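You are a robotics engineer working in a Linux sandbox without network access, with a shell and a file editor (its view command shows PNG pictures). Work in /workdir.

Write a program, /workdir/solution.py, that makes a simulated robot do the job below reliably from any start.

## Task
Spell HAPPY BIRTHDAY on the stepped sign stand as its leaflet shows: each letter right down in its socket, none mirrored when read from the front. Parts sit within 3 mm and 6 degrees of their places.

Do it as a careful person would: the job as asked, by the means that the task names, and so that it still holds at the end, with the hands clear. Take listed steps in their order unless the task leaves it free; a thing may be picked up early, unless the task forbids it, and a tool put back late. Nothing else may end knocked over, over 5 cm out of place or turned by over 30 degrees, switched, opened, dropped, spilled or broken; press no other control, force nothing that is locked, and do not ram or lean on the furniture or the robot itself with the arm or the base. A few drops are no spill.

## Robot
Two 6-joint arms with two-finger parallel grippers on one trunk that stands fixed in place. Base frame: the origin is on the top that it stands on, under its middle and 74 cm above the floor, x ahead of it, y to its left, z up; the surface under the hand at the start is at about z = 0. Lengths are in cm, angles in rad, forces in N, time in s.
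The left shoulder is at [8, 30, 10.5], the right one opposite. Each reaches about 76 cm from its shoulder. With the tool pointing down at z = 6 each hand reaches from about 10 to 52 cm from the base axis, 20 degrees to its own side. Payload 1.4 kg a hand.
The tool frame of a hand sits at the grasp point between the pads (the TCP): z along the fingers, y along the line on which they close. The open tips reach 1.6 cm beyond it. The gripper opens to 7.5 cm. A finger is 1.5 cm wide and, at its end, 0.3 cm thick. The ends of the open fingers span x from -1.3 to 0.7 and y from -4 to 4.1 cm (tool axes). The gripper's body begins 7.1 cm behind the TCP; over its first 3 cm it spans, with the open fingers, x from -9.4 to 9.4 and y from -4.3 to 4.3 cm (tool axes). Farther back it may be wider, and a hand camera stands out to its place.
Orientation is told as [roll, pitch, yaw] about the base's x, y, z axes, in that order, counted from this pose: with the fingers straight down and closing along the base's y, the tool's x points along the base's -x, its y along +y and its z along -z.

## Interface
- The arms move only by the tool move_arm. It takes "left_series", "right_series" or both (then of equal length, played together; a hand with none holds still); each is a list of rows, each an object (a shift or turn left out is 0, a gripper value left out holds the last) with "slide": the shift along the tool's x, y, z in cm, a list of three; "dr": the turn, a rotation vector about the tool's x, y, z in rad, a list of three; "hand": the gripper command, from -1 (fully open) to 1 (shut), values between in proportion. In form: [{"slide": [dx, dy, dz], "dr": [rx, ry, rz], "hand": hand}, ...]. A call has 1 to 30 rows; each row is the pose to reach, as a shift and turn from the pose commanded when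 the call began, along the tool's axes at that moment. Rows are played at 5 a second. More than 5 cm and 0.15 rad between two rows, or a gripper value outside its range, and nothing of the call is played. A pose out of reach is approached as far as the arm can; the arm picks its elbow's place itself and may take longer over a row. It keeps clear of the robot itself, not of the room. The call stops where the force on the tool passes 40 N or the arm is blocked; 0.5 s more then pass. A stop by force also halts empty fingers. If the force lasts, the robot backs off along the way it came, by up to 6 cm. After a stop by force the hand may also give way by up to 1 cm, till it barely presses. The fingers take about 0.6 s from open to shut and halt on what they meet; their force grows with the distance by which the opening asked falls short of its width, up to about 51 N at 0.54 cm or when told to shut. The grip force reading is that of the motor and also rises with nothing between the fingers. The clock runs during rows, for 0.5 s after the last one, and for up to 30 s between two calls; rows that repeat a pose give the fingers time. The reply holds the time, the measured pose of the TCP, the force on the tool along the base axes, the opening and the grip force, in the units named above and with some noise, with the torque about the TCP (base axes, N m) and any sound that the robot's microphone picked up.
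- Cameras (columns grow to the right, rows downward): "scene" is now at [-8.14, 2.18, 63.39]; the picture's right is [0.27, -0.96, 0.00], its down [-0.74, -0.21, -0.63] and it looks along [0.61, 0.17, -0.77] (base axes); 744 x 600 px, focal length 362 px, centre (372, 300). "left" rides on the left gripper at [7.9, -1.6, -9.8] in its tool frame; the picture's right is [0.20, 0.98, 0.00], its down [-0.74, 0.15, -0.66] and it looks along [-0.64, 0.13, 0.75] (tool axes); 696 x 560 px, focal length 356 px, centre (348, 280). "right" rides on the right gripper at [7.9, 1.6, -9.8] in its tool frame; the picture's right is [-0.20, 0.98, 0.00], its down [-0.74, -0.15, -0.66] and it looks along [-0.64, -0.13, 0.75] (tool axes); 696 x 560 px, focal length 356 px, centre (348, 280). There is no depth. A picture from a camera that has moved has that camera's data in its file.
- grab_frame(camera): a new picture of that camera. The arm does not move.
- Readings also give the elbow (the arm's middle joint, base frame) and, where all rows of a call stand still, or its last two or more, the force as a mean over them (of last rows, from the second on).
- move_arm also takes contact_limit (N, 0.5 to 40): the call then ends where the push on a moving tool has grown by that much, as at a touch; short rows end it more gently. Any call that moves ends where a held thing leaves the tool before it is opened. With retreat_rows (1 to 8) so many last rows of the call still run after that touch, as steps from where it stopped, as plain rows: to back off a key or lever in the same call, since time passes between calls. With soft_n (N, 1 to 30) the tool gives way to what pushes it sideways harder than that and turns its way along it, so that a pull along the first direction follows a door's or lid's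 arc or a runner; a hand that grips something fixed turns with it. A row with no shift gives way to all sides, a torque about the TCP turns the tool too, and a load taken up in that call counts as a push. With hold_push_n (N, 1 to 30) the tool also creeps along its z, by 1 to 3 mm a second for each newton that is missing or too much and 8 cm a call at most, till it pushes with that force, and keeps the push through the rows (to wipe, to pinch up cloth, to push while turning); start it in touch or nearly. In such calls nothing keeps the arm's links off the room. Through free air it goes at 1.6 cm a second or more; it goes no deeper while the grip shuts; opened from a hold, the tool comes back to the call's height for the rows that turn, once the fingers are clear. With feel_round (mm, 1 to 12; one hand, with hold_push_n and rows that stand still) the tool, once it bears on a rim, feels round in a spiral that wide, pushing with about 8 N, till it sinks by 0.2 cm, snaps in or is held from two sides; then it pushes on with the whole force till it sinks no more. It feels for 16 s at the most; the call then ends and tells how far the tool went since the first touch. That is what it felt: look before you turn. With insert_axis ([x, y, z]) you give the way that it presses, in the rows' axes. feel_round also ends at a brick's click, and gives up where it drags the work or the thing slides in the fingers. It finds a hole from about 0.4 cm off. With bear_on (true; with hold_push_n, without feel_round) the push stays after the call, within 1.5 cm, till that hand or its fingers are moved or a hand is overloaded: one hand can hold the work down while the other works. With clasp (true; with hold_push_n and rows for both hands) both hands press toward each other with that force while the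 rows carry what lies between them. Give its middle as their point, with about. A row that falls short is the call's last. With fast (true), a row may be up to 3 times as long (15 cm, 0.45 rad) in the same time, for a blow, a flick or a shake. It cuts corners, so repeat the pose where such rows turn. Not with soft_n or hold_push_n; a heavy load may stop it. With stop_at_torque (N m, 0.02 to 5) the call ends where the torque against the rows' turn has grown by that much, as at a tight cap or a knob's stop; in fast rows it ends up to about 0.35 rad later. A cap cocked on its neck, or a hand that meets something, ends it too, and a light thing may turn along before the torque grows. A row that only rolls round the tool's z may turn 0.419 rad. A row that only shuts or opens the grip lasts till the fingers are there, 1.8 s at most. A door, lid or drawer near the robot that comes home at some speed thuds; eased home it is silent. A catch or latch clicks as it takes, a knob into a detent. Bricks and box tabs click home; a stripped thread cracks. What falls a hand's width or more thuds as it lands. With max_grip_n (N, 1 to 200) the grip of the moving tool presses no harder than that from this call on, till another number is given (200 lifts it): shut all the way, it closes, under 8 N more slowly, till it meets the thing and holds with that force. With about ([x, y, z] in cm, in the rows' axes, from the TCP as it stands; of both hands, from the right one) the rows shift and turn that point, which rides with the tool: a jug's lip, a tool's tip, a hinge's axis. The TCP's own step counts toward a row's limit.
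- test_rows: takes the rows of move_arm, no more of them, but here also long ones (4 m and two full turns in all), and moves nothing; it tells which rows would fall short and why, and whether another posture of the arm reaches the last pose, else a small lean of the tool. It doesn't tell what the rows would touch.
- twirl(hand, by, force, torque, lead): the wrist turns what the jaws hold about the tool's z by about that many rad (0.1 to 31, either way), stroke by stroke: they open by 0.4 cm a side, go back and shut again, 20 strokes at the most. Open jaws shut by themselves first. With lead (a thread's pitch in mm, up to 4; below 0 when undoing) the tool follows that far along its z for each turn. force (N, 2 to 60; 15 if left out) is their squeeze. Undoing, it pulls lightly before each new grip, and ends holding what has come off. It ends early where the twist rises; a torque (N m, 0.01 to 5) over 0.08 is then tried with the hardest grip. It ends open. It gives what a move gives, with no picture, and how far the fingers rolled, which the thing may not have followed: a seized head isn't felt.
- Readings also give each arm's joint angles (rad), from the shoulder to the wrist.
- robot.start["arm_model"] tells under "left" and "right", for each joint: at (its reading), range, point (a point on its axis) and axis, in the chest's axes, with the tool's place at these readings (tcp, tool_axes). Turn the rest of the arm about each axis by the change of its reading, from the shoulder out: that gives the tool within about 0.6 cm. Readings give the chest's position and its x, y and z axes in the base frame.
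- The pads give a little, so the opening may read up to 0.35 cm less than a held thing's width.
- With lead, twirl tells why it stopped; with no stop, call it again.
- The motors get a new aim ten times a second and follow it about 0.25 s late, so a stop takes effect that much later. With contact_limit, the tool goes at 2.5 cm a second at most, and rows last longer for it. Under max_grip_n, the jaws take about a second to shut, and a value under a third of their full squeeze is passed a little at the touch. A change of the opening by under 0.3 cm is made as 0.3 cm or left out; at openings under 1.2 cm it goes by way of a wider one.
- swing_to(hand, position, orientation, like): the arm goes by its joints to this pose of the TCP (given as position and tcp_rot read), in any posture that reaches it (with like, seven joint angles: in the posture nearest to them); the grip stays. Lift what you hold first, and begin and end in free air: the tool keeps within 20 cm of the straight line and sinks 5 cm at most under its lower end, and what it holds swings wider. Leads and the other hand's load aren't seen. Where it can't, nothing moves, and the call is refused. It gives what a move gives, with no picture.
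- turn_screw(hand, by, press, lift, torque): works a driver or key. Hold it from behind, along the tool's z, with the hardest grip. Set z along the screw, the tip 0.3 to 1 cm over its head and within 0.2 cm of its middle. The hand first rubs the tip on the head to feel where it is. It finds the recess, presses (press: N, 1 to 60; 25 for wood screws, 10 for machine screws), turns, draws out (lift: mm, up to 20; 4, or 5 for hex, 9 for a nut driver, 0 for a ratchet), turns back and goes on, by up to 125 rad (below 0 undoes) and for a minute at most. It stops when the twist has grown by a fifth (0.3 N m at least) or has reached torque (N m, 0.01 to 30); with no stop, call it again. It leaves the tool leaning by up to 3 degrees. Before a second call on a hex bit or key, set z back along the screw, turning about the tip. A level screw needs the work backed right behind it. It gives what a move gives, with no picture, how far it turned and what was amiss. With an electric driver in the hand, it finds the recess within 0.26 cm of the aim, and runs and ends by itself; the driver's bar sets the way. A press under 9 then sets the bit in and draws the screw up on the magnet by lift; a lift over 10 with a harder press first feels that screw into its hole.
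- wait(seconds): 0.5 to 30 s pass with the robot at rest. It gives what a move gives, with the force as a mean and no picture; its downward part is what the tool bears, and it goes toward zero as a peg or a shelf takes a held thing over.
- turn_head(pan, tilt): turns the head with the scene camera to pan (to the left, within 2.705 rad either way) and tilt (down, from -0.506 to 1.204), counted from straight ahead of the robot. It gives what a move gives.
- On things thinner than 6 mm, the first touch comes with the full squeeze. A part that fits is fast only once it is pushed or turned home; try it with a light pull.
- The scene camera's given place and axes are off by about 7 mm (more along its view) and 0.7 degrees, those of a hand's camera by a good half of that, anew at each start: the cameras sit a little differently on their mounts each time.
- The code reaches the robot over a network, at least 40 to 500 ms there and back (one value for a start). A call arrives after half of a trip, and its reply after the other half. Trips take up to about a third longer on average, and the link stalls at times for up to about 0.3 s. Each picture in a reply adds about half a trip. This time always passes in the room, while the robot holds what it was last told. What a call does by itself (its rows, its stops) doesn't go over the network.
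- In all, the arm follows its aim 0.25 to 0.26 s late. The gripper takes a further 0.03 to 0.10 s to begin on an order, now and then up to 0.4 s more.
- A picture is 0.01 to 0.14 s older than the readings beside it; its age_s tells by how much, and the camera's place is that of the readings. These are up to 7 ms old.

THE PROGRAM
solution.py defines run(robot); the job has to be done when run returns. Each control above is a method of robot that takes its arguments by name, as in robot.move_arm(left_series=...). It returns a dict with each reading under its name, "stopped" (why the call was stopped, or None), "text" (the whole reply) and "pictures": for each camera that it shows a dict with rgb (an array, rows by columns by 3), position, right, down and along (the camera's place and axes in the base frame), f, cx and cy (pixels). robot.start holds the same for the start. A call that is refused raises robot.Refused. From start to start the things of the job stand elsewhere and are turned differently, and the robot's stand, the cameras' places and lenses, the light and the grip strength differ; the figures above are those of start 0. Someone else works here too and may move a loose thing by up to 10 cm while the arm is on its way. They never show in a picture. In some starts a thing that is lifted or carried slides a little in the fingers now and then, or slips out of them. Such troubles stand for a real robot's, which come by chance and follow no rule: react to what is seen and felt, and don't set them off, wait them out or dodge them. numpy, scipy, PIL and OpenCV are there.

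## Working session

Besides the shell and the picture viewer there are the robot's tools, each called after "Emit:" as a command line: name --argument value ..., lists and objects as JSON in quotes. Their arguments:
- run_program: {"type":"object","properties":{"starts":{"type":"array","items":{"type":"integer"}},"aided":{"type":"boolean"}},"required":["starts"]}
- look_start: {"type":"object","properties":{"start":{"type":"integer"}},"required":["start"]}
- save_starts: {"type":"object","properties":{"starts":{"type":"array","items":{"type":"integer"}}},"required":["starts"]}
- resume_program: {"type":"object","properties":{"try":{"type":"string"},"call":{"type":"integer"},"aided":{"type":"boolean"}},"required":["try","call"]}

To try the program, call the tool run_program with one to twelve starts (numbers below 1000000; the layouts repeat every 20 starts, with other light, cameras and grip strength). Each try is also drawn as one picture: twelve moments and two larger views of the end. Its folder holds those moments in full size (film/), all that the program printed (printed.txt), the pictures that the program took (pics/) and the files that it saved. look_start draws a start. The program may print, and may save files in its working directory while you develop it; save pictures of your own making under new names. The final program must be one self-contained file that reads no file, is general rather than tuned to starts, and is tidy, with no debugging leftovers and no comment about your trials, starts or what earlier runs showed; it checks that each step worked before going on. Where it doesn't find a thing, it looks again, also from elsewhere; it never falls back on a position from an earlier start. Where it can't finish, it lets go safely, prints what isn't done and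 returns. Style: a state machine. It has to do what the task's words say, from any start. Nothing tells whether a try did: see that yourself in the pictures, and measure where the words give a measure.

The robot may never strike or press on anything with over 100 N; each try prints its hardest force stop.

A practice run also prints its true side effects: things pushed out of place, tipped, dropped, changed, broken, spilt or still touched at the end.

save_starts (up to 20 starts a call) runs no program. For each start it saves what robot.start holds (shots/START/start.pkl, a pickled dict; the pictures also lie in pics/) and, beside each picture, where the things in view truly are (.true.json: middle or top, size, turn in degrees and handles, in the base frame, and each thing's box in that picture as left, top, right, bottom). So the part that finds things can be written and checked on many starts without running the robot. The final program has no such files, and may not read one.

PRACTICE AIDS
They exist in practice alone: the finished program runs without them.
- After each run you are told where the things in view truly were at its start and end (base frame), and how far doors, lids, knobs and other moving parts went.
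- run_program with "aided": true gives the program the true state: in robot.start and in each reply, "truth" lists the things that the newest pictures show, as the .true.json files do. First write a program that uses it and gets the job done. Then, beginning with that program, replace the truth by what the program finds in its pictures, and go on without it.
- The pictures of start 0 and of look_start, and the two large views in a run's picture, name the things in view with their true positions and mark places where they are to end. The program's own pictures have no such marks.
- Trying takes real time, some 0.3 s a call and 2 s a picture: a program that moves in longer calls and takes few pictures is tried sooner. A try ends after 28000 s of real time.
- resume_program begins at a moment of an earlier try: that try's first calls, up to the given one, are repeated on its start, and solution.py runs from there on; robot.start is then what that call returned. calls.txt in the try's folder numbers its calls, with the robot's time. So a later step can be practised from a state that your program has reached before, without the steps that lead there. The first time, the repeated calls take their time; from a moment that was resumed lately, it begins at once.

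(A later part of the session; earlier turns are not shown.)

```bash
cd /workdir; ls runs | tail -30; wc -l src/* dev/*.py | tail -60; grep -h TRIAL runs/018_start*/notes.txt | cut -c1-260 | head -100
```

```text
014_start12
014_start14
014_start16
014_start17
014_start6
014_start7
015_start14
016_start14
016_start4
016_start7
017_start100
017_start102
017_start103
017_start104
017_start105
017_start106
017_start107
017_start108
017_start109
017_start110
017_start112
017_start114
018_start120
018_start122
018_start123
018_start125
018_start126
018_start128
018_start129
018_start130
    28 dev/col.py
    27 dev/col2.py
    45 dev/dbg.py
    33 dev/det.py
    31 dev/err.py
    14 dev/exp1.py
    46 dev/exp2.py
    16 dev/exp3.py
    26 dev/exp4.py
    43 dev/exp5.py
    30 dev/exp6.py
    32 dev/exp7.py
    38 dev/exp8.py
    49 dev/exp_base.py
    19 dev/gl.py
    12 dev/gl2.py
    51 dev/gl3.py
    68 dev/kin.py
    16 dev/lf.py
    12 dev/lf2.py
    23 dev/lg.py
     3 dev/main.py
    21 dev/mine.py
    42 dev/off.py
    16 dev/poses.py
  1849 dev/sol.py
   109 dev/standfit.py
    28 dev/t1.py
    14 dev/t10.py
    20 dev/t11.py
    12 dev/t12.py
    35 dev/t13.py
    13 dev/t14.py
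     9 dev/t15.py
    12 dev/t16.py
    34 dev/t17.py
    20 dev/t18.py
     7 dev/t19.py
    16 dev/t2.py
    32 dev/t20.py
    10 dev/t21.py
    16 dev/t22.py
     9 dev/t23.py
    20 dev/t24.py
    17 dev/t25.py
    11 dev/t26.py
    29 dev/t27.py
    16 dev/t28.py
    17 dev/t29.py
    13 dev/t3.py
     8 dev/t30.py
    22 dev/t31.py
    34 dev/t4.py
    19 dev/t5.py
    26 dev/t6.py
     8 dev/t7.py
    13 dev/t8.py
    16 dev/t9.py
    20 dev/util.py
  5276 total
[89] TRIAL 0 left - 0.074 -0.022 1.092 0.001 -0.001 -0.0 -0.038 0.13 -0.021 0.018 -0.003 0.0 -0.038 0.13 -0.021 0.018 -0.003 0.0 0.214 0.24 1.673 1.181 1.39 -1.275
[97] TRIAL 0 left - 0.074 -0.276 1.082 -0.006 0.001 0.004 -0.077 0.126 -0.001 0.023 0.004 0.006 -0.077 0.126 -0.001 0.023 0.004 0.006 0.217 0.244 1.671 1.178 1.397 -1.271
[105] TRIAL 0 left - -0.075 0.033 1.081 -0.001 0.003 0.002 -0.239 0.152 0.018 0.017 0.004 0.004 -0.239 0.152 0.018 0.017 0.004 0.004 0.213 0.25 1.663 1.187 1.394 -1.279
[111] TRIAL 0 left - -0.041 -0.029 1.112 -0.003 0.002 0.003 -0.093 0.102 -0.004 0.011 -0.0 -0.0 -0.093 0.102 -0.004 0.011 -0.0 -0.0 0.212 0.255 1.657 1.194 1.388 -1.283
[116] TRIAL 0 left - 0.02 0.013 1.132 -0.004 -0.001 -0.003 -0.13 0.099 -0.021 0.003 0.002 -0.003 -0.13 0.099 -0.021 0.003 0.002 -0.003 0.211 0.265 1.644 1.208 1.387 -1.288
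[124] TRIAL 0 left - 0.027 0.115 1.182 0.004 0.0 0.0 -0.068 0.114 0.004 0.017 0.003 0.001 -0.068 0.114 0.004 0.017 0.003 0.001 0.217 0.251 1.662 1.188 1.393 -1.28
[162] TRIAL 1 left - -0.123 0.113 1.102 -0.0 -0.0 -0.005 -0.105 0.126 -0.087 0.01 -0.004 -0.006 -0.105 0.126 -0.087 0.01 -0.004 -0.006 0.323 0.287 1.611 1.184 1.394 -1.191
[170] TRIAL 1 left - 0.125 0.05 1.075 -0.005 0.002 -0.0 0.105 0.048 -0.071 0.009 -0.001 0.0 0.105 0.048 -0.071 0.009 -0.001 0.0 0.325 0.295 1.603 1.184 1.397 -1.181
[175] TRIAL 1 left - -0.047 0.064 1.17 -0.0 -0.0 -0.001 -0.027 0.121 -0.064 0.014 -0.004 -0.002 -0.027 0.121 -0.064 0.014 -0.004 -0.002 0.324 0.287 1.614 1.175 1.396 -1.188
[181] TRIAL 1 left - -0.154 -0.169 1.117 -0.002 0.003 -0.002 -0.08 0.146 -0.031 0.019 -0.004 -0.002 -0.08 0.146 -0.031 0.019 -0.004 -0.002 0.322 0.286 1.614 1.175 1.396 -1.189
[189] TRIAL 1 left - -0.175 -0.087 0.97 -0.0 0.006 0.002 -0.099 0.128 -0.047 0.021 -0.003 0.004 -0.099 0.128 -0.047 0.021 -0.003 0.004 0.32 0.282 1.62 1.169 1.398 -1.181
[194] TRIAL 1 left - 0.077 -0.015 1.139 -0.001 -0.0 0.0 0.092 0.121 -0.048 0.012 -0.001 0.004 0.092 0.121 -0.048 0.012 -0.001 0.004 0.324 0.294 1.605 1.18 1.396 -1.176
[230] TRIAL 2 left - 0.039 -0.054 1.151 0.0 0.001 -0.003 -0.023 0.076 -0.026 0.013 -0.001 -0.001 -0.023 0.076 -0.026 0.013 -0.001 -0.001 0.352 0.29 1.611 1.107 1.238 -1.132
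[240] TRIAL 2 left deep 0.092 -0.078 1.229 -0.0 -0.001 -0.001 0.203 0.101 0.762 0.021 -0.012 0.0 0.344 0.133 0.714 0.027 -0.029 0.007 0.348 0.271 1.613 1.094 1.218 -1.126
[251] TRIAL 2 left dither1 0.002 -0.104 1.152 0.002 -0.001 0.001 0.045 0.059 0.621 0.02 -0.01 0.0 -0.012 0.131 0.012 0.022 -0.007 0.001 0.35 0.278 1.627 1.089 1.236 -1.133
[262] TRIAL 2 left dither2 0.082 0.039 1.007 -0.002 0.0 -0.0 -0.001 0.058 0.581 0.021 -0.008 0.004 -0.102 0.169 -0.011 0.018 -0.01 0.009 0.349 0.28 1.626 1.088 1.233 -1.126
[270] TRIAL 2 left - -0.001 0.095 1.27 0.003 -0.004 -0.001 -0.087 0.114 -0.064 0.009 -0.004 0.001 -0.087 0.114 -0.064 0.009 -0.004 0.001 0.345 0.294 1.609 1.104 1.232 -1.136
[278] TRIAL 2 left - 0.01 0.044 1.274 0.004 -0.003 0.0 -0.111 0.12 -0.035 0.014 -0.004 0.004 -0.111 0.12 -0.035 0.014 -0.004 0.004 0.346 0.286 1.619 1.093 1.235 -1.132
[320] TRIAL 3 right light -0.154 0.072 1.203 0.004 0.002 0.002 -0.518 0.205 0.789 0.023 0.029 0.002 -0.582 0.296 0.857 0.021 0.029 0.003 0.791 0.822 0.829 1.019 1.065 -0.781
[331] TRIAL 3 right rock -0.018 -0.102 1.049 0.003 -0.003 -0.0 -0.055 -0.043 0.753 0.013 0.012 -0.001 0.008 -0.038 0.072 0.01 0.01 -0.007 0.792 0.812 0.872 1.007 1.08 -0.775
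[339] TRIAL 3 right tap -0.11 0.078 1.168 0.001 -0.003 0.001 -0.088 0.067 0.736 0.016 0.011 -0.001 -0.021 0.104 0.696 0.018 0.017 0.001 0.79 0.812 0.848 1.024 1.075 -0.785
[350] TRIAL 3 right deep 0.034 -0.146 1.325 0.003 0.007 0.001 0.012 -0.157 0.812 0.017 0.018 0.001 0.112 -0.048 0.117 0.008 0.017 -0.005 0.791 0.805 0.885 0.997 1.076 -0.774
[360] TRIAL 3 right dither1 -0.003 0.135 1.248 -0.002 0.001 0.001 -0.417 0.405 0.872 0.022 0.032 0.002 -0.546 0.548 0.891 0.025 0.041 0.002 0.787 0.825 0.827 1.012 1.062 -0.781
[366] TRIAL 3 right - 0.153 -0.058 1.181 0.006 -0.003 0.001 0.107 -0.034 0.152 0.014 0.01 -0.0 0.107 -0.034 0.152 0.014 0.01 -0.0 0.789 0.814 0.865 1.016 1.081 -0.781
[425] TRIAL 4 left dither2 0.044 -0.114 1.12 0.001 0.003 -0.003 0.049 0.01 0.639 0.019 -0.008 -0.002 -0.049 0.107 -0.025 0.024 -0.008 0.002 0.539 0.419 1.437 1.081 1.281 -0.938
[435] TRIAL 4 left light 0.196 0.173 1.168 0.004 -0.003 0.004 0.272 0.241 0.704 0.018 -0.015 0.002 0.359 0.304 0.704 0.018 -0.019 -0.001 0.536 0.438 1.383 1.115 1.269 -0.938
[446] TRIAL 4 left rock 0.04 0.035 1.09 -0.001 0.005 0.001 -0.01 0.069 0.612 0.019 -0.008 0.003 -0.01 0.105 0.013 0.016 -0.015 0.008 0.534 0.423 1.432 1.083 1.271 -0.928
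[456] TRIAL 4 left tap -0.031 -0.143 1.206 0.004 -0.0 0.002 -0.01 -0.039 0.802 0.018 -0.01 -0.002 -0.091 0.148 0.226 0.025 -0.007 -0.002 0.541 0.418 1.43 1.088 1.284 -0.938
[467] TRIAL 4 left deep 0.015 0.007 1.031 -0.005 0.002 0.004 0.03 0.014 0.686 0.018 -0.012 0.005 -0.072 0.151 -0.009 0.023 -0.01 0.01 0.54 0.413 1.447 1.067 1.286 -0.922
[478] TRIAL 4 left dither1 0.038 -0.02 1.198 0.001 0.0 -0.002 0.051 0.04 0.667 0.018 -0.012 0.001 -0.058 0.186 -0.003 0.02 -0.007 0.001 0.541 0.418 1.44 1.075 1.286 -0.931
[513] TRIAL 5 left dither2 0.106 -0.088 1.117 0.002 -0.001 -0.001 0.106 -0.137 0.703 0.017 0.0 0.003 0.106 0.187 -0.11 0.027 -0.01 0.007 -0.039 0.009 2.123 0.991 1.191 -1.528
[522] TRIAL 5 left light 0.173 0.19 1.111 0.002 -0.002 0.001 0.152 0.374 0.569 0.022 -0.002 0.0 -0.03 0.206 -0.157 0.0 0.008 -0.003 -0.032 0.035 2.094 1.02 1.205 -1.534
[530] TRIAL 5 left rock 0.054 -0.163 1.105 0.003 -0.001 0.002 0.135 -0.127 0.648 0.018 -0.009 0.006 0.043 0.184 -0.129 0.031 -0.009 0.008 -0.041 -0.001 2.133 0.982 1.19 -1.527
[538] TRIAL 5 left - -0.12 0.115 1.132 0.001 -0.001 -0.002 -0.05 0.184 -0.147 -0.001 -0.002 -0.0 -0.05 0.184 -0.147 -0.001 -0.002 -0.0 -0.043 0.045 2.088 1.021 1.193 -1.541
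[543] TRIAL 5 left - 0.042 0.153 1.129 -0.002 0.003 0.004 0.024 0.213 -0.134 0.005 0.003 0.005 0.024 0.213 -0.134 0.005 0.003 0.005 -0.039 0.039 2.093 1.013 1.198 -1.527
[549] TRIAL 5 left - 0.09 -0.021 1.164 0.004 0.001 -0.003 0.05 0.166 -0.161 0.019 0.001 -0.002 0.05 0.166 -0.161 0.019 0.001 -0.002 -0.039 0.025 2.109 1.002 1.196 -1.538
[587] TRIAL 6 left - -0.002 0.064 1.117 0.0 -0.002 -0.0 0.015 -0.13 -0.072 -0.009 -0.002 -0.002 0.015 -0.13 -0.072 -0.009 -0.002 -0.002 0.12 0.075 2.036 1.1 1.726 1.762
[596] TRIAL 6 left tap -0.163 -0.041 1.165 -0.002 -0.001 0.001 -0.05 -0.099 0.483 -0.009 -0.005 -0.005 -0.045 -0.126 -0.093 -0.013 -0.004 -0.003 0.127 0.075 2.036 1.103 1.733 1.772
[604] TRIAL 6 left - -0.057 0.035 1.232 -0.005 0.001 0.004 0.029 -0.127 -0.02 -0.01 -0.004 0.0 0.029 -0.127 -0.02 -0.01 -0.004 0.0 0.128 0.077 2.035 1.103 1.738 1.772
[609] TRIAL 6 left - 0.016 0.138 1.113 0.003 -0.004 -0.001 -0.017 -0.085 -0.036 -0.02 0.003 -0.003 -0.017 -0.085 -0.036 -0.02 0.003 -0.003 0.127 0.067 2.046 1.092 1.736 1.769
[614] TRIAL 6 left - -0.104 0.104 1.149 -0.003 0.0 -0.003 -0.072 -0.104 -0.036 -0.017 -0.002 -0.003 -0.072 -0.104 -0.036 -0.017 -0.002 -0.003 0.133 0.071 2.042 1.096 1.741 1.774
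[622] TRIAL 6 left - 0.022 -0.126 1.158 0.001 0.006 -0.002 0.049 -0.173 -0.016 -0.004 0.006 -0.003 0.049 -0.173 -0.016 -0.004 0.006 -0.003 0.122 0.083 2.029 1.105 1.733 1.762
[657] TRIAL 7 left - -0.08 -0.043 1.095 -0.001 0.002 0.002 -0.018 0.206 -0.114 0.008 0.001 0.0 -0.018 0.206 -0.114 0.008 0.001 0.0 0.5 0.265 1.866 1.134 1.708 -0.99
[662] TRIAL 7 left - -0.14 0.077 1.213 0.001 0.001 -0.0 -0.078 0.269 -0.111 0.011 -0.007 -0.0 -0.078 0.269 -0.111 0.011 -0.007 -0.0 0.491 0.262 1.868 1.128 1.703 -1.0
[669] TRIAL 7 left deep -0.094 -0.149 1.175 0.001 -0.001 -0.002 -0.109 -0.068 0.653 0.014 0.002 0.001 -0.2 -0.006 0.663 0.035 0.005 -0.006 0.506 0.229 1.882 1.136 1.726 -0.988
[677] TRIAL 7 left - -0.014 -0.09 1.068 -0.003 -0.001 0.002 0.072 0.227 -0.109 0.018 -0.005 -0.0 0.072 0.227 -0.109 0.018 -0.005 -0.0 0.498 0.256 1.877 1.117 1.711 -0.988
[683] TRIAL 7 left - 0.075 0.054 1.145 -0.0 -0.005 0.001 0.029 0.269 -0.127 0.007 -0.001 -0.002 0.029 0.269 -0.127 0.007 -0.001 -0.002 0.497 0.265 1.867 1.127 1.709 -0.992
[690] TRIAL 7 left - 0.045 0.022 1.091 -0.002 0.001 0.003 0.107 0.228 -0.136 0.01 -0.001 0.001 0.107 0.228 -0.136 0.01 -0.001 0.001 0.499 0.265 1.867 1.126 1.71 -0.985
[734] TRIAL 8 left - -0.133 0.174 1.082 0.003 -0.001 0.001 -0.05 -0.094 -0.008 -0.018 0.0 0.002 -0.05 -0.094 -0.008 -0.018 0.0 0.002 0.469 0.159 1.933 0.971 1.413 -1.024
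[738] TRIAL 8 left - 0.056 -0.038 1.187 -0.004 -0.001 0.006 0.089 -0.194 -0.079 -0.016 0.002 0.006 0.089 -0.194 -0.079 -0.016 0.002 0.006 0.46 0.167 1.927 0.974 1.41 -1.031
[747] TRIAL 8 left dither1 -0.172 -0.065 1.117 0.003 0.003 0.001 -0.205 -0.218 0.721 -0.011 0.007 0.001 -0.225 -0.265 0.729 -0.019 0.01 0.006 0.464 0.162 1.9 0.999 1.406 -1.028
[755] TRIAL 8 left - 0.063 0.136 1.176 -0.001 0.004 0.003 0.016 -0.129 -0.013 -0.021 0.01 0.004 0.016 -0.129 -0.013 -0.021 0.01 0.004 0.459 0.156 1.939 0.963 1.409 -1.036
[760] TRIAL 8 left - -0.029 0.072 1.211 -0.004 -0.001 0.0 -0.051 -0.106 -0.039 -0.012 -0.001 0.001 -0.051 -0.106 -0.039 -0.012 -0.001 0.001 0.466 0.17 1.924 0.977 1.414 -1.034
[768] TRIAL 8 left dither2 -0.156 -0.073 1.145 0.001 0.002 -0.003 -0.279 -0.358 0.679 -0.021 0.015 -0.006 -0.34 -0.41 0.679 -0.031 0.02 0.003 0.462 0.147 1.919 0.979 1.405 -1.038
[91] TRIAL 0 left - 0.002 0.163 1.075 -0.005 0.002 -0.002 0.063 -0.083 -0.054 0.004 0.001 -0.001 0.063 -0.083 -0.054 0.004 0.001 -0.001 0.107 0.539 1.234 1.324 1.765 1.52
[99] TRIAL 0 left - -0.038 0.113 1.419 0.01 -0.0 -0.002 -0.046 -0.005 -0.039 0.007 0.0 0.003 -0.046 -0.005 -0.039 0.007 0.0 0.003 0.102 0.528 1.252 1.309 1.762 1.516
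[106] TRIAL 0 left - 0.006 0.121 1.107 -0.003 0.0 -0.001 -0.013 -0.024 -0.022 0.006 -0.002 -0.0 -0.013 -0.024 -0.022 0.006 -0.002 -0.0 0.1 0.529 1.251 1.309 1.76 1.51
[114] TRIAL 0 left - 0.041 0.099 0.994 -0.004 -0.001 -0.0 0.058 -0.01 -0.035 0.005 -0.001 0.002 0.058 -0.01 -0.035 0.005 -0.001 0.002 0.102 0.529 1.251 1.31 1.76 1.514
[125] TRIAL 0 left dither2 0.001 0.04 1.067 -0.001 0.0 -0.0 -0.045 -0.024 0.563 0.022 0.002 -0.005 0.049 -0.06 -0.041 0.017 -0.004 -0.006 0.104 0.519 1.264 1.295 1.757 1.507
[136] TRIAL 0 left light 0.049 -0.005 1.014 -0.005 -0.0 0.0 -0.049 0.001 0.548 0.02 0.002 -0.003 -0.136 -0.027 -0.041 0.008 0.007 -0.003 0.107 0.531 1.245 1.311 1.768 1.511
[168] TRIAL 1 left - 0.113 -0.05 1.114 0.001 0.006 -0.002 0.035 0.018 -0.031 -0.011 0.004 -0.005 0.035 0.018 -0.031 -0.011 0.004 -0.005 0.266 0.519 1.261 1.283 1.399 -1.475
[172] TRIAL 1 left - 0.035 -0.153 1.133 0.003 0.004 -0.004 0.048 -0.016 -0.016 -0.004 0.002 -0.003 0.048 -0.016 -0.016 -0.004 0.002 -0.003 0.265 0.524 1.256 1.288 1.401 -1.478
[182] TRIAL 1 left rock -0.079 -0.048 1.256 -0.003 0.002 -0.001 -0.136 -0.104 0.766 -0.03 0.005 -0.002 -0.091 -0.283 0.76 -0.041 -0.007 0.004 0.274 0.493 1.272 1.264 1.414 -1.461
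[190] TRIAL 1 left - -0.086 -0.147 0.945 0.004 0.002 -0.001 0.113 0.006 0.01 -0.01 0.002 0.002 0.113 0.006 0.01 -0.01 0.002 0.002 0.261 0.514 1.27 1.276 1.403 -1.473
[196] TRIAL 1 left - -0.038 0.116 1.202 -0.0 0.002 -0.0 -0.049 0.028 -0.002 -0.019 -0.002 0.003 -0.049 0.028 -0.002 -0.019 -0.002 0.003 0.267 0.504 1.286 1.26 1.408 -1.466
[204] TRIAL 1 left - 0.158 -0.044 1.26 0.001 -0.004 0.001 0.17 -0.017 -0.035 -0.002 -0.006 0.004 0.17 -0.017 -0.035 -0.002 -0.006 0.004 0.267 0.524 1.257 1.286 1.41 -1.469
[244] TRIAL 2 left tap 0.071 0.1 1.116 -0.001 0.002 -0.001 0.047 0.074 0.562 0.02 -0.001 -0.005 -0.01 -0.08 -0.09 0.013 0.0 -0.006 0.305 0.565 1.193 1.368 1.756 1.712
[255] TRIAL 2 left deep -0.086 0.196 1.223 0.001 0.002 -0.003 -0.099 0.021 0.43 0.021 -0.006 0.0 -0.07 -0.047 -0.157 0.018 -0.007 -0.002 0.3 0.555 1.21 1.354 1.749 1.71
[266] TRIAL 2 left dither1 -0.036 0.277 1.165 0.006 -0.001 0.001 -0.036 0.032 0.416 0.014 -0.003 -0.003 -0.11 -0.011 -0.139 0.01 -0.002 -0.005 0.301 0.568 1.189 1.371 1.754 1.708
[274] TRIAL 2 left - -0.145 0.02 1.115 0.003 -0.001 0.002 -0.12 0.019 -0.115 0.01 -0.001 -0.001 -0.12 0.019 -0.115 0.01 -0.001 -0.001 0.299 0.562 1.2 1.363 1.755 1.707
[282] TRIAL 2 left - -0.043 0.14 1.059 -0.004 0.002 0.001 0.012 -0.071 -0.14 0.003 -0.002 -0.002 0.012 -0.071 -0.14 0.003 -0.002 -0.002 0.299 0.569 1.19 1.373 1.754 1.707
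[293] TRIAL 2 left dither2 0.106 0.019 1.086 -0.001 0.002 -0.002 0.075 0.09 0.486 0.025 -0.001 -0.005 0.022 -0.033 -0.147 0.018 -0.002 -0.008 0.305 0.554 1.21 1.353 1.756 1.709
[406] TRIAL 4 left light -0.022 -0.051 1.309 0.009 -0.003 -0.001 -0.107 -0.047 0.458 0.025 -0.004 0.004 -0.082 -0.039 -0.037 0.019 0.004 0.001 0.483 0.565 1.194 1.198 1.262 -1.236
[414] TRIAL 4 left - -0.101 -0.009 1.042 -0.004 -0.0 -0.003 -0.195 0.018 -0.009 0.006 -0.003 -0.001 -0.195 0.018 -0.009 0.006 -0.003 -0.001 0.474 0.578 1.176 1.217 1.25 -1.247
[422] TRIAL 4 left - 0.102 -0.013 1.13 0.002 -0.002 -0.001 -0.06 -0.038 -0.053 0.014 -0.001 0.001 -0.06 -0.038 -0.053 0.014 -0.001 0.001 0.478 0.569 1.192 1.201 1.255 -1.243
[432] TRIAL 4 left rock 0.138 -0.015 0.942 -0.008 -0.003 0.0 0.206 -0.019 0.708 0.02 -0.013 0.0 0.485 0.076 0.667 0.021 -0.034 0.009 0.477 0.557 1.187 1.197 1.227 -1.232
[442] TRIAL 4 left tap 0.065 -0.016 0.954 -0.003 0.0 -0.002 0.128 -0.075 0.712 0.025 -0.012 0.0 0.308 0.016 0.684 0.032 -0.024 0.003 0.479 0.547 1.201 1.189 1.238 -1.241
[452] TRIAL 4 left deep 0.034 -0.042 1.204 0.005 -0.0 -0.002 0.156 0.019 0.725 0.028 -0.009 -0.002 0.202 0.04 0.683 0.031 -0.02 0.004 0.479 0.542 1.21 1.182 1.245 -1.236
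[506] TRIAL 5 left - 0.069 -0.05 1.12 0.0 -0.002 0.0 -0.106 0.035 -0.002 0.01 0.007 -0.001 -0.106 0.035 -0.002 0.01 0.007 -0.001 -0.079 0.36 1.686 1.117 1.249 -1.826
[516] TRIAL 5 left dither1 -0.151 0.099 1.147 -0.003 -0.002 -0.001 -0.129 0.32 0.708 0.013 0.002 -0.0 -0.22 0.373 0.698 0.021 0.004 0.002 -0.084 0.357 1.663 1.134 1.245 -1.835
[526] TRIAL 5 left dither2 0.064 0.11 1.136 0.001 0.001 -0.0 0.069 0.139 0.813 0.014 0.0 0.003 0.131 0.17 0.804 0.036 -0.004 0.011 -0.084 0.332 1.697 1.111 1.233 -1.827
[534] TRIAL 5 left - -0.102 -0.003 1.05 -0.005 -0.003 0.004 -0.193 0.066 0.074 0.01 0.003 0.007 -0.193 0.066 0.074 0.01 0.003 0.007 -0.085 0.362 1.686 1.117 1.245 -1.835
[543] TRIAL 5 left light 0.072 0.109 1.114 0.003 0.002 0.001 -0.061 0.175 0.592 0.015 0.005 0.002 -0.136 0.096 -0.055 0.002 0.008 -0.0 -0.076 0.369 1.675 1.126 1.253 -1.829
[553] TRIAL 5 left rock 0.051 -0.055 1.13 0.003 0.001 0.001 0.09 0.017 0.733 0.019 0.003 0.003 0.241 0.105 0.692 0.035 -0.017 0.016 -0.086 0.333 1.698 1.113 1.219 -1.83
[602] TRIAL 6 left - -0.088 0.028 1.086 -0.001 -0.001 0.001 -0.102 -0.084 -0.112 0.0 -0.002 -0.002 -0.102 -0.084 -0.112 0.0 -0.002 -0.002 0.038 0.323 1.714 1.043 1.769 1.437
[647] TRIAL 7 left - 0.076 0.009 1.136 0.005 -0.001 -0.0 -0.034 0.003 -0.034 0.007 0.003 0.002 -0.034 0.003 -0.034 0.007 0.003 0.002 0.234 0.299 1.738 1.03 1.42 -1.499
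[657] TRIAL 7 left deep 0.12 0.017 1.179 0.002 0.001 -0.001 0.116 0.008 0.685 0.016 -0.001 0.003 0.053 0.056 0.672 0.029 -0.002 0.006 0.236 0.272 1.746 1.028 1.417 -1.499
[667] TRIAL 7 left dither1 0.061 0.061 1.131 -0.002 -0.0 -0.001 0.087 0.299 0.736 0.021 -0.001 0.002 -0.063 0.4 0.729 0.025 0.008 0.0 0.238 0.286 1.728 1.034 1.428 -1.503
[677] TRIAL 7 left dither2 0.213 -0.129 1.2 0.002 -0.003 -0.001 0.187 0.056 0.728 0.024 -0.005 0.002 0.234 0.11 0.714 0.036 -0.001 0.004 0.239 0.266 1.754 1.018 1.421 -1.495
[687] TRIAL 7 left light 0.107 0.032 0.966 -0.006 0.0 -0.002 0.139 0.027 0.709 0.011 -0.001 -0.0 0.084 0.064 0.713 0.014 0.004 0.001 0.24 0.285 1.729 1.045 1.426 -1.5
[695] TRIAL 7 left - -0.042 0.062 1.13 -0.002 -0.001 0.001 -0.146 0.041 0.032 0.007 0.002 0.002 -0.146 0.041 0.032 0.007 0.002 0.002 0.234 0.298 1.74 1.029 1.425 -1.505
[731] TRIAL 8 left - 0.025 -0.116 1.114 -0.0 0.002 0.002 0.022 -0.031 -0.098 0.013 0.0 0.002 0.022 -0.031 -0.098 0.013 0.0 0.002 0.268 0.33 1.705 1.084 1.755 1.682
[736] TRIAL 8 left - -0.047 -0.047 1.191 0.004 0.0 0.0 -0.031 -0.033 -0.084 0.011 0.0 -0.006 -0.031 -0.033 -0.084 0.011 0.0 -0.006 0.268 0.327 1.711 1.078 1.757 1.67
[744] TRIAL 8 left - -0.077 0.082 1.231 0.001 -0.001 0.002 -0.016 -0.041 -0.059 0.004 -0.001 -0.002 -0.016 -0.041 -0.059 0.004 -0.001 -0.002 0.268 0.334 1.702 1.088 1.757 1.675
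[755] TRIAL 8 left rock -0.016 -0.086 1.235 0.005 0.0 0.003 -0.017 0.003 0.494 0.017 -0.002 0.001 -0.035 -0.061 -0.051 0.024 -0.007 0.004 0.268 0.317 1.722 1.066 1.754 1.682
[765] TRIAL 8 left tap 0.07 -0.143 1.098 -0.002 0.001 -0.003 0.044 0.001 0.505 0.011 0.001 -0.005 0.023 -0.022 0.485 0.011 0.002 -0.005 0.272 0.323 1.693 1.098 1.763 1.672
[776] TRIAL 8 left deep -0.008 0.037 1.061 -0.004 0.003 -0.001 0.021 0.06 0.559 0.007 0.0 -0.007 -0.006 -0.029 -0.064 0.012 -0.0 -0.01 0.273 0.331 1.705 1.08 1.761 1.672
[90] TRIAL 0 left - 0.058 -0.029 1.092 0.003 0.002 -0.0 -0.031 0.003 -0.138 -0.007 0.006 -0.003 -0.031 0.003 -0.138 -0.007 0.006 -0.003 0.302 0.33 1.58 1.033 1.108 -1.2
[94] TRIAL 0 left - -0.01 0.118 1.188 0.005 0.003 0.0 -0.016 0.023 -0.11 -0.009 0.008 0.003 -0.016 0.023 -0.11 -0.009 0.008 0.003 0.298 0.325 1.589 1.026 1.106 -1.204
[105] TRIAL 0 left tap -0.096 -0.18 1.072 -0.004 -0.003 -0.004 0.011 -0.105 0.445 -0.017 0.001 0.002 0.038 -0.034 -0.134 -0.008 0.001 0.003 0.307 0.325 1.587 1.026 1.115 -1.198
```

```bash
cd /workdir; grep -E "trouble|STOP|halted|moved in|MOVED|FAILED|gone|not shown" runs/018_start*/notes.txt | cut -c1-240; cat dev/exp8.py
```

```text
runs/018_start120/notes.txt:[705] moved in let_go
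runs/018_start122/notes.txt:[610] STOP move_arm stopped in row 24 (left hand): the force on the tool passed its limit at 40 N (the readings are from after the stop); the commanded pose is now the measured one [] []
runs/018_start122/notes.txt:[610] trouble Halted('stopped in row 24 (left hand): the force on the tool passed its limit at 40 N (the readings are from after the stop); the commanded pose is now the measured one')
runs/018_start125/notes.txt:[346]   hold 17 87 123 [ 0.039  0.    -0.411  0.     0.006 -0.002] MOVED
runs/018_start125/notes.txt:[354] moved in let_go
runs/018_start125/notes.txt:[541]   hold 53 72 108 [ 0.161 -0.011 -0.272 -0.007 -0.053 -0.004] MOVED
runs/018_start126/notes.txt:[391]   hold 38 71 125 [-0.014  0.01  -0.191  0.003  0.013 -0.001] MOVED
runs/018_start128/notes.txt:[562]   hold 50 69 108 [-0.223 -0.021 -0.062 -0.002  0.045  0.002] MOVED
runs/018_start129/notes.txt:[423]   hold 33 70 128 [-0.058  0.011 -0.393  0.005  0.027 -0.003] MOVED
runs/018_start129/notes.txt:[663]   hold 50 83 109 [ 0.032  0.009 -0.254  0.001 -0.006  0.001] MOVED
runs/018_start130/notes.txt:[199]   hold 19 28 58 [ 0.016  0.002 -0.105  0.    -0.006  0.002] MOVED
runs/018_start130/notes.txt:[843]   hold 59 101 123 [ 0.092  0.02  -0.214  0.005 -0.018  0.   ] MOVED

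def ring(radius, z, yaw=0, rock=0, n=24, period=6):
    out = []
    for i in range(n):
        a = 2 * math.pi * i / period; amp = min(1, (i + 1) / 4, (n - 1 - i) / 4)
        out.append(shift([radius * amp * math.cos(a), radius * amp * math.sin(a), z]) @ turn([-rock * amp * math.sin(a), rock * amp * math.cos(a), yaw * amp * math.sin(1.5 * a)]))
    return out
def down(a, b, n): return [shift(z * Z) for z in np.linspace(a, b, n)]
FOLLOW = {'deep': down(-1, -3.2, 14) + down(-3.2, -3.2, 3) + down(-3.2, -1, 6), 'dither1': ring(0.6, -1) + down(-1, -1, 2), 'dither2': down(-1, -2, 3) + ring(0.8, -2) + down(-2, -1, 3),
          'light': ring(0.4, 0.1) + down(0.1, -1, 6), 'rock': ring(0, -1.5, 0.06, 0.06) + down(-1, -1, 2), 'tap': (down(0.7, 0.7, 3) + down(-1.8, -1.8, 3)) * 4 + down(-1, -1, 3)}
class Exp(Job):
    count = 0
    def insert(self):
        errand = self.errand; arm = errand.arm
        if errand.seat > 8: return None
        rng = self.room.random
        for trial in range(6 if self.patience == PATIENCE or errand.seat == 0 and self.patience > 25 else 0):
            seat = self.stand_in(self.look_at_hold(), errand.seat) @ errand.target; h = self.held.hold
            rel = lambda: twist_between(seat, arm.tool() @ inverse(h))
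            aim = seat @ shift([*rng.uniform(-0.15, 0.15, 2), 0])
            over = lambda m: arm.ease(aim @ m @ h, 0.08, about=3.4)
            try:
                arm.settle(over(shift(1.15 * Z)), 0.07); before = rel()
                arm.glide(over(shift(-Z)), step=0.08); first = rel(); name = '-'; second = first
                if first[2] > 0.25:
                    arm.look(); name = list(FOLLOW)[Exp.count % len(FOLLOW)]; Exp.count += 1
                    arm.play([np.clip(arm.aim(over(m), 0.004) + arm.trim, LOWEST + 0.002, HIGHEST - 0.002) for m in FOLLOW[name]]); second = rel()
                    if second[2] < 0.25: arm.look()
                elif trial == 0: arm.look()
                note('TRIAL', errand.seat, arm.side, name, *before, *first, *second, *arm.posture)
                arm.glide(over(shift(1.4 * Z)), step=0.7)
            except Exception as e:
                note('trouble', repr(e)); arm.get_in_step(); break
        self.patience = PATIENCE - 1
        return Job.insert(self)
Exp.count = int(time.time() * 1000) % 6
def run(robot):
    debug_run(robot, Exp)
```

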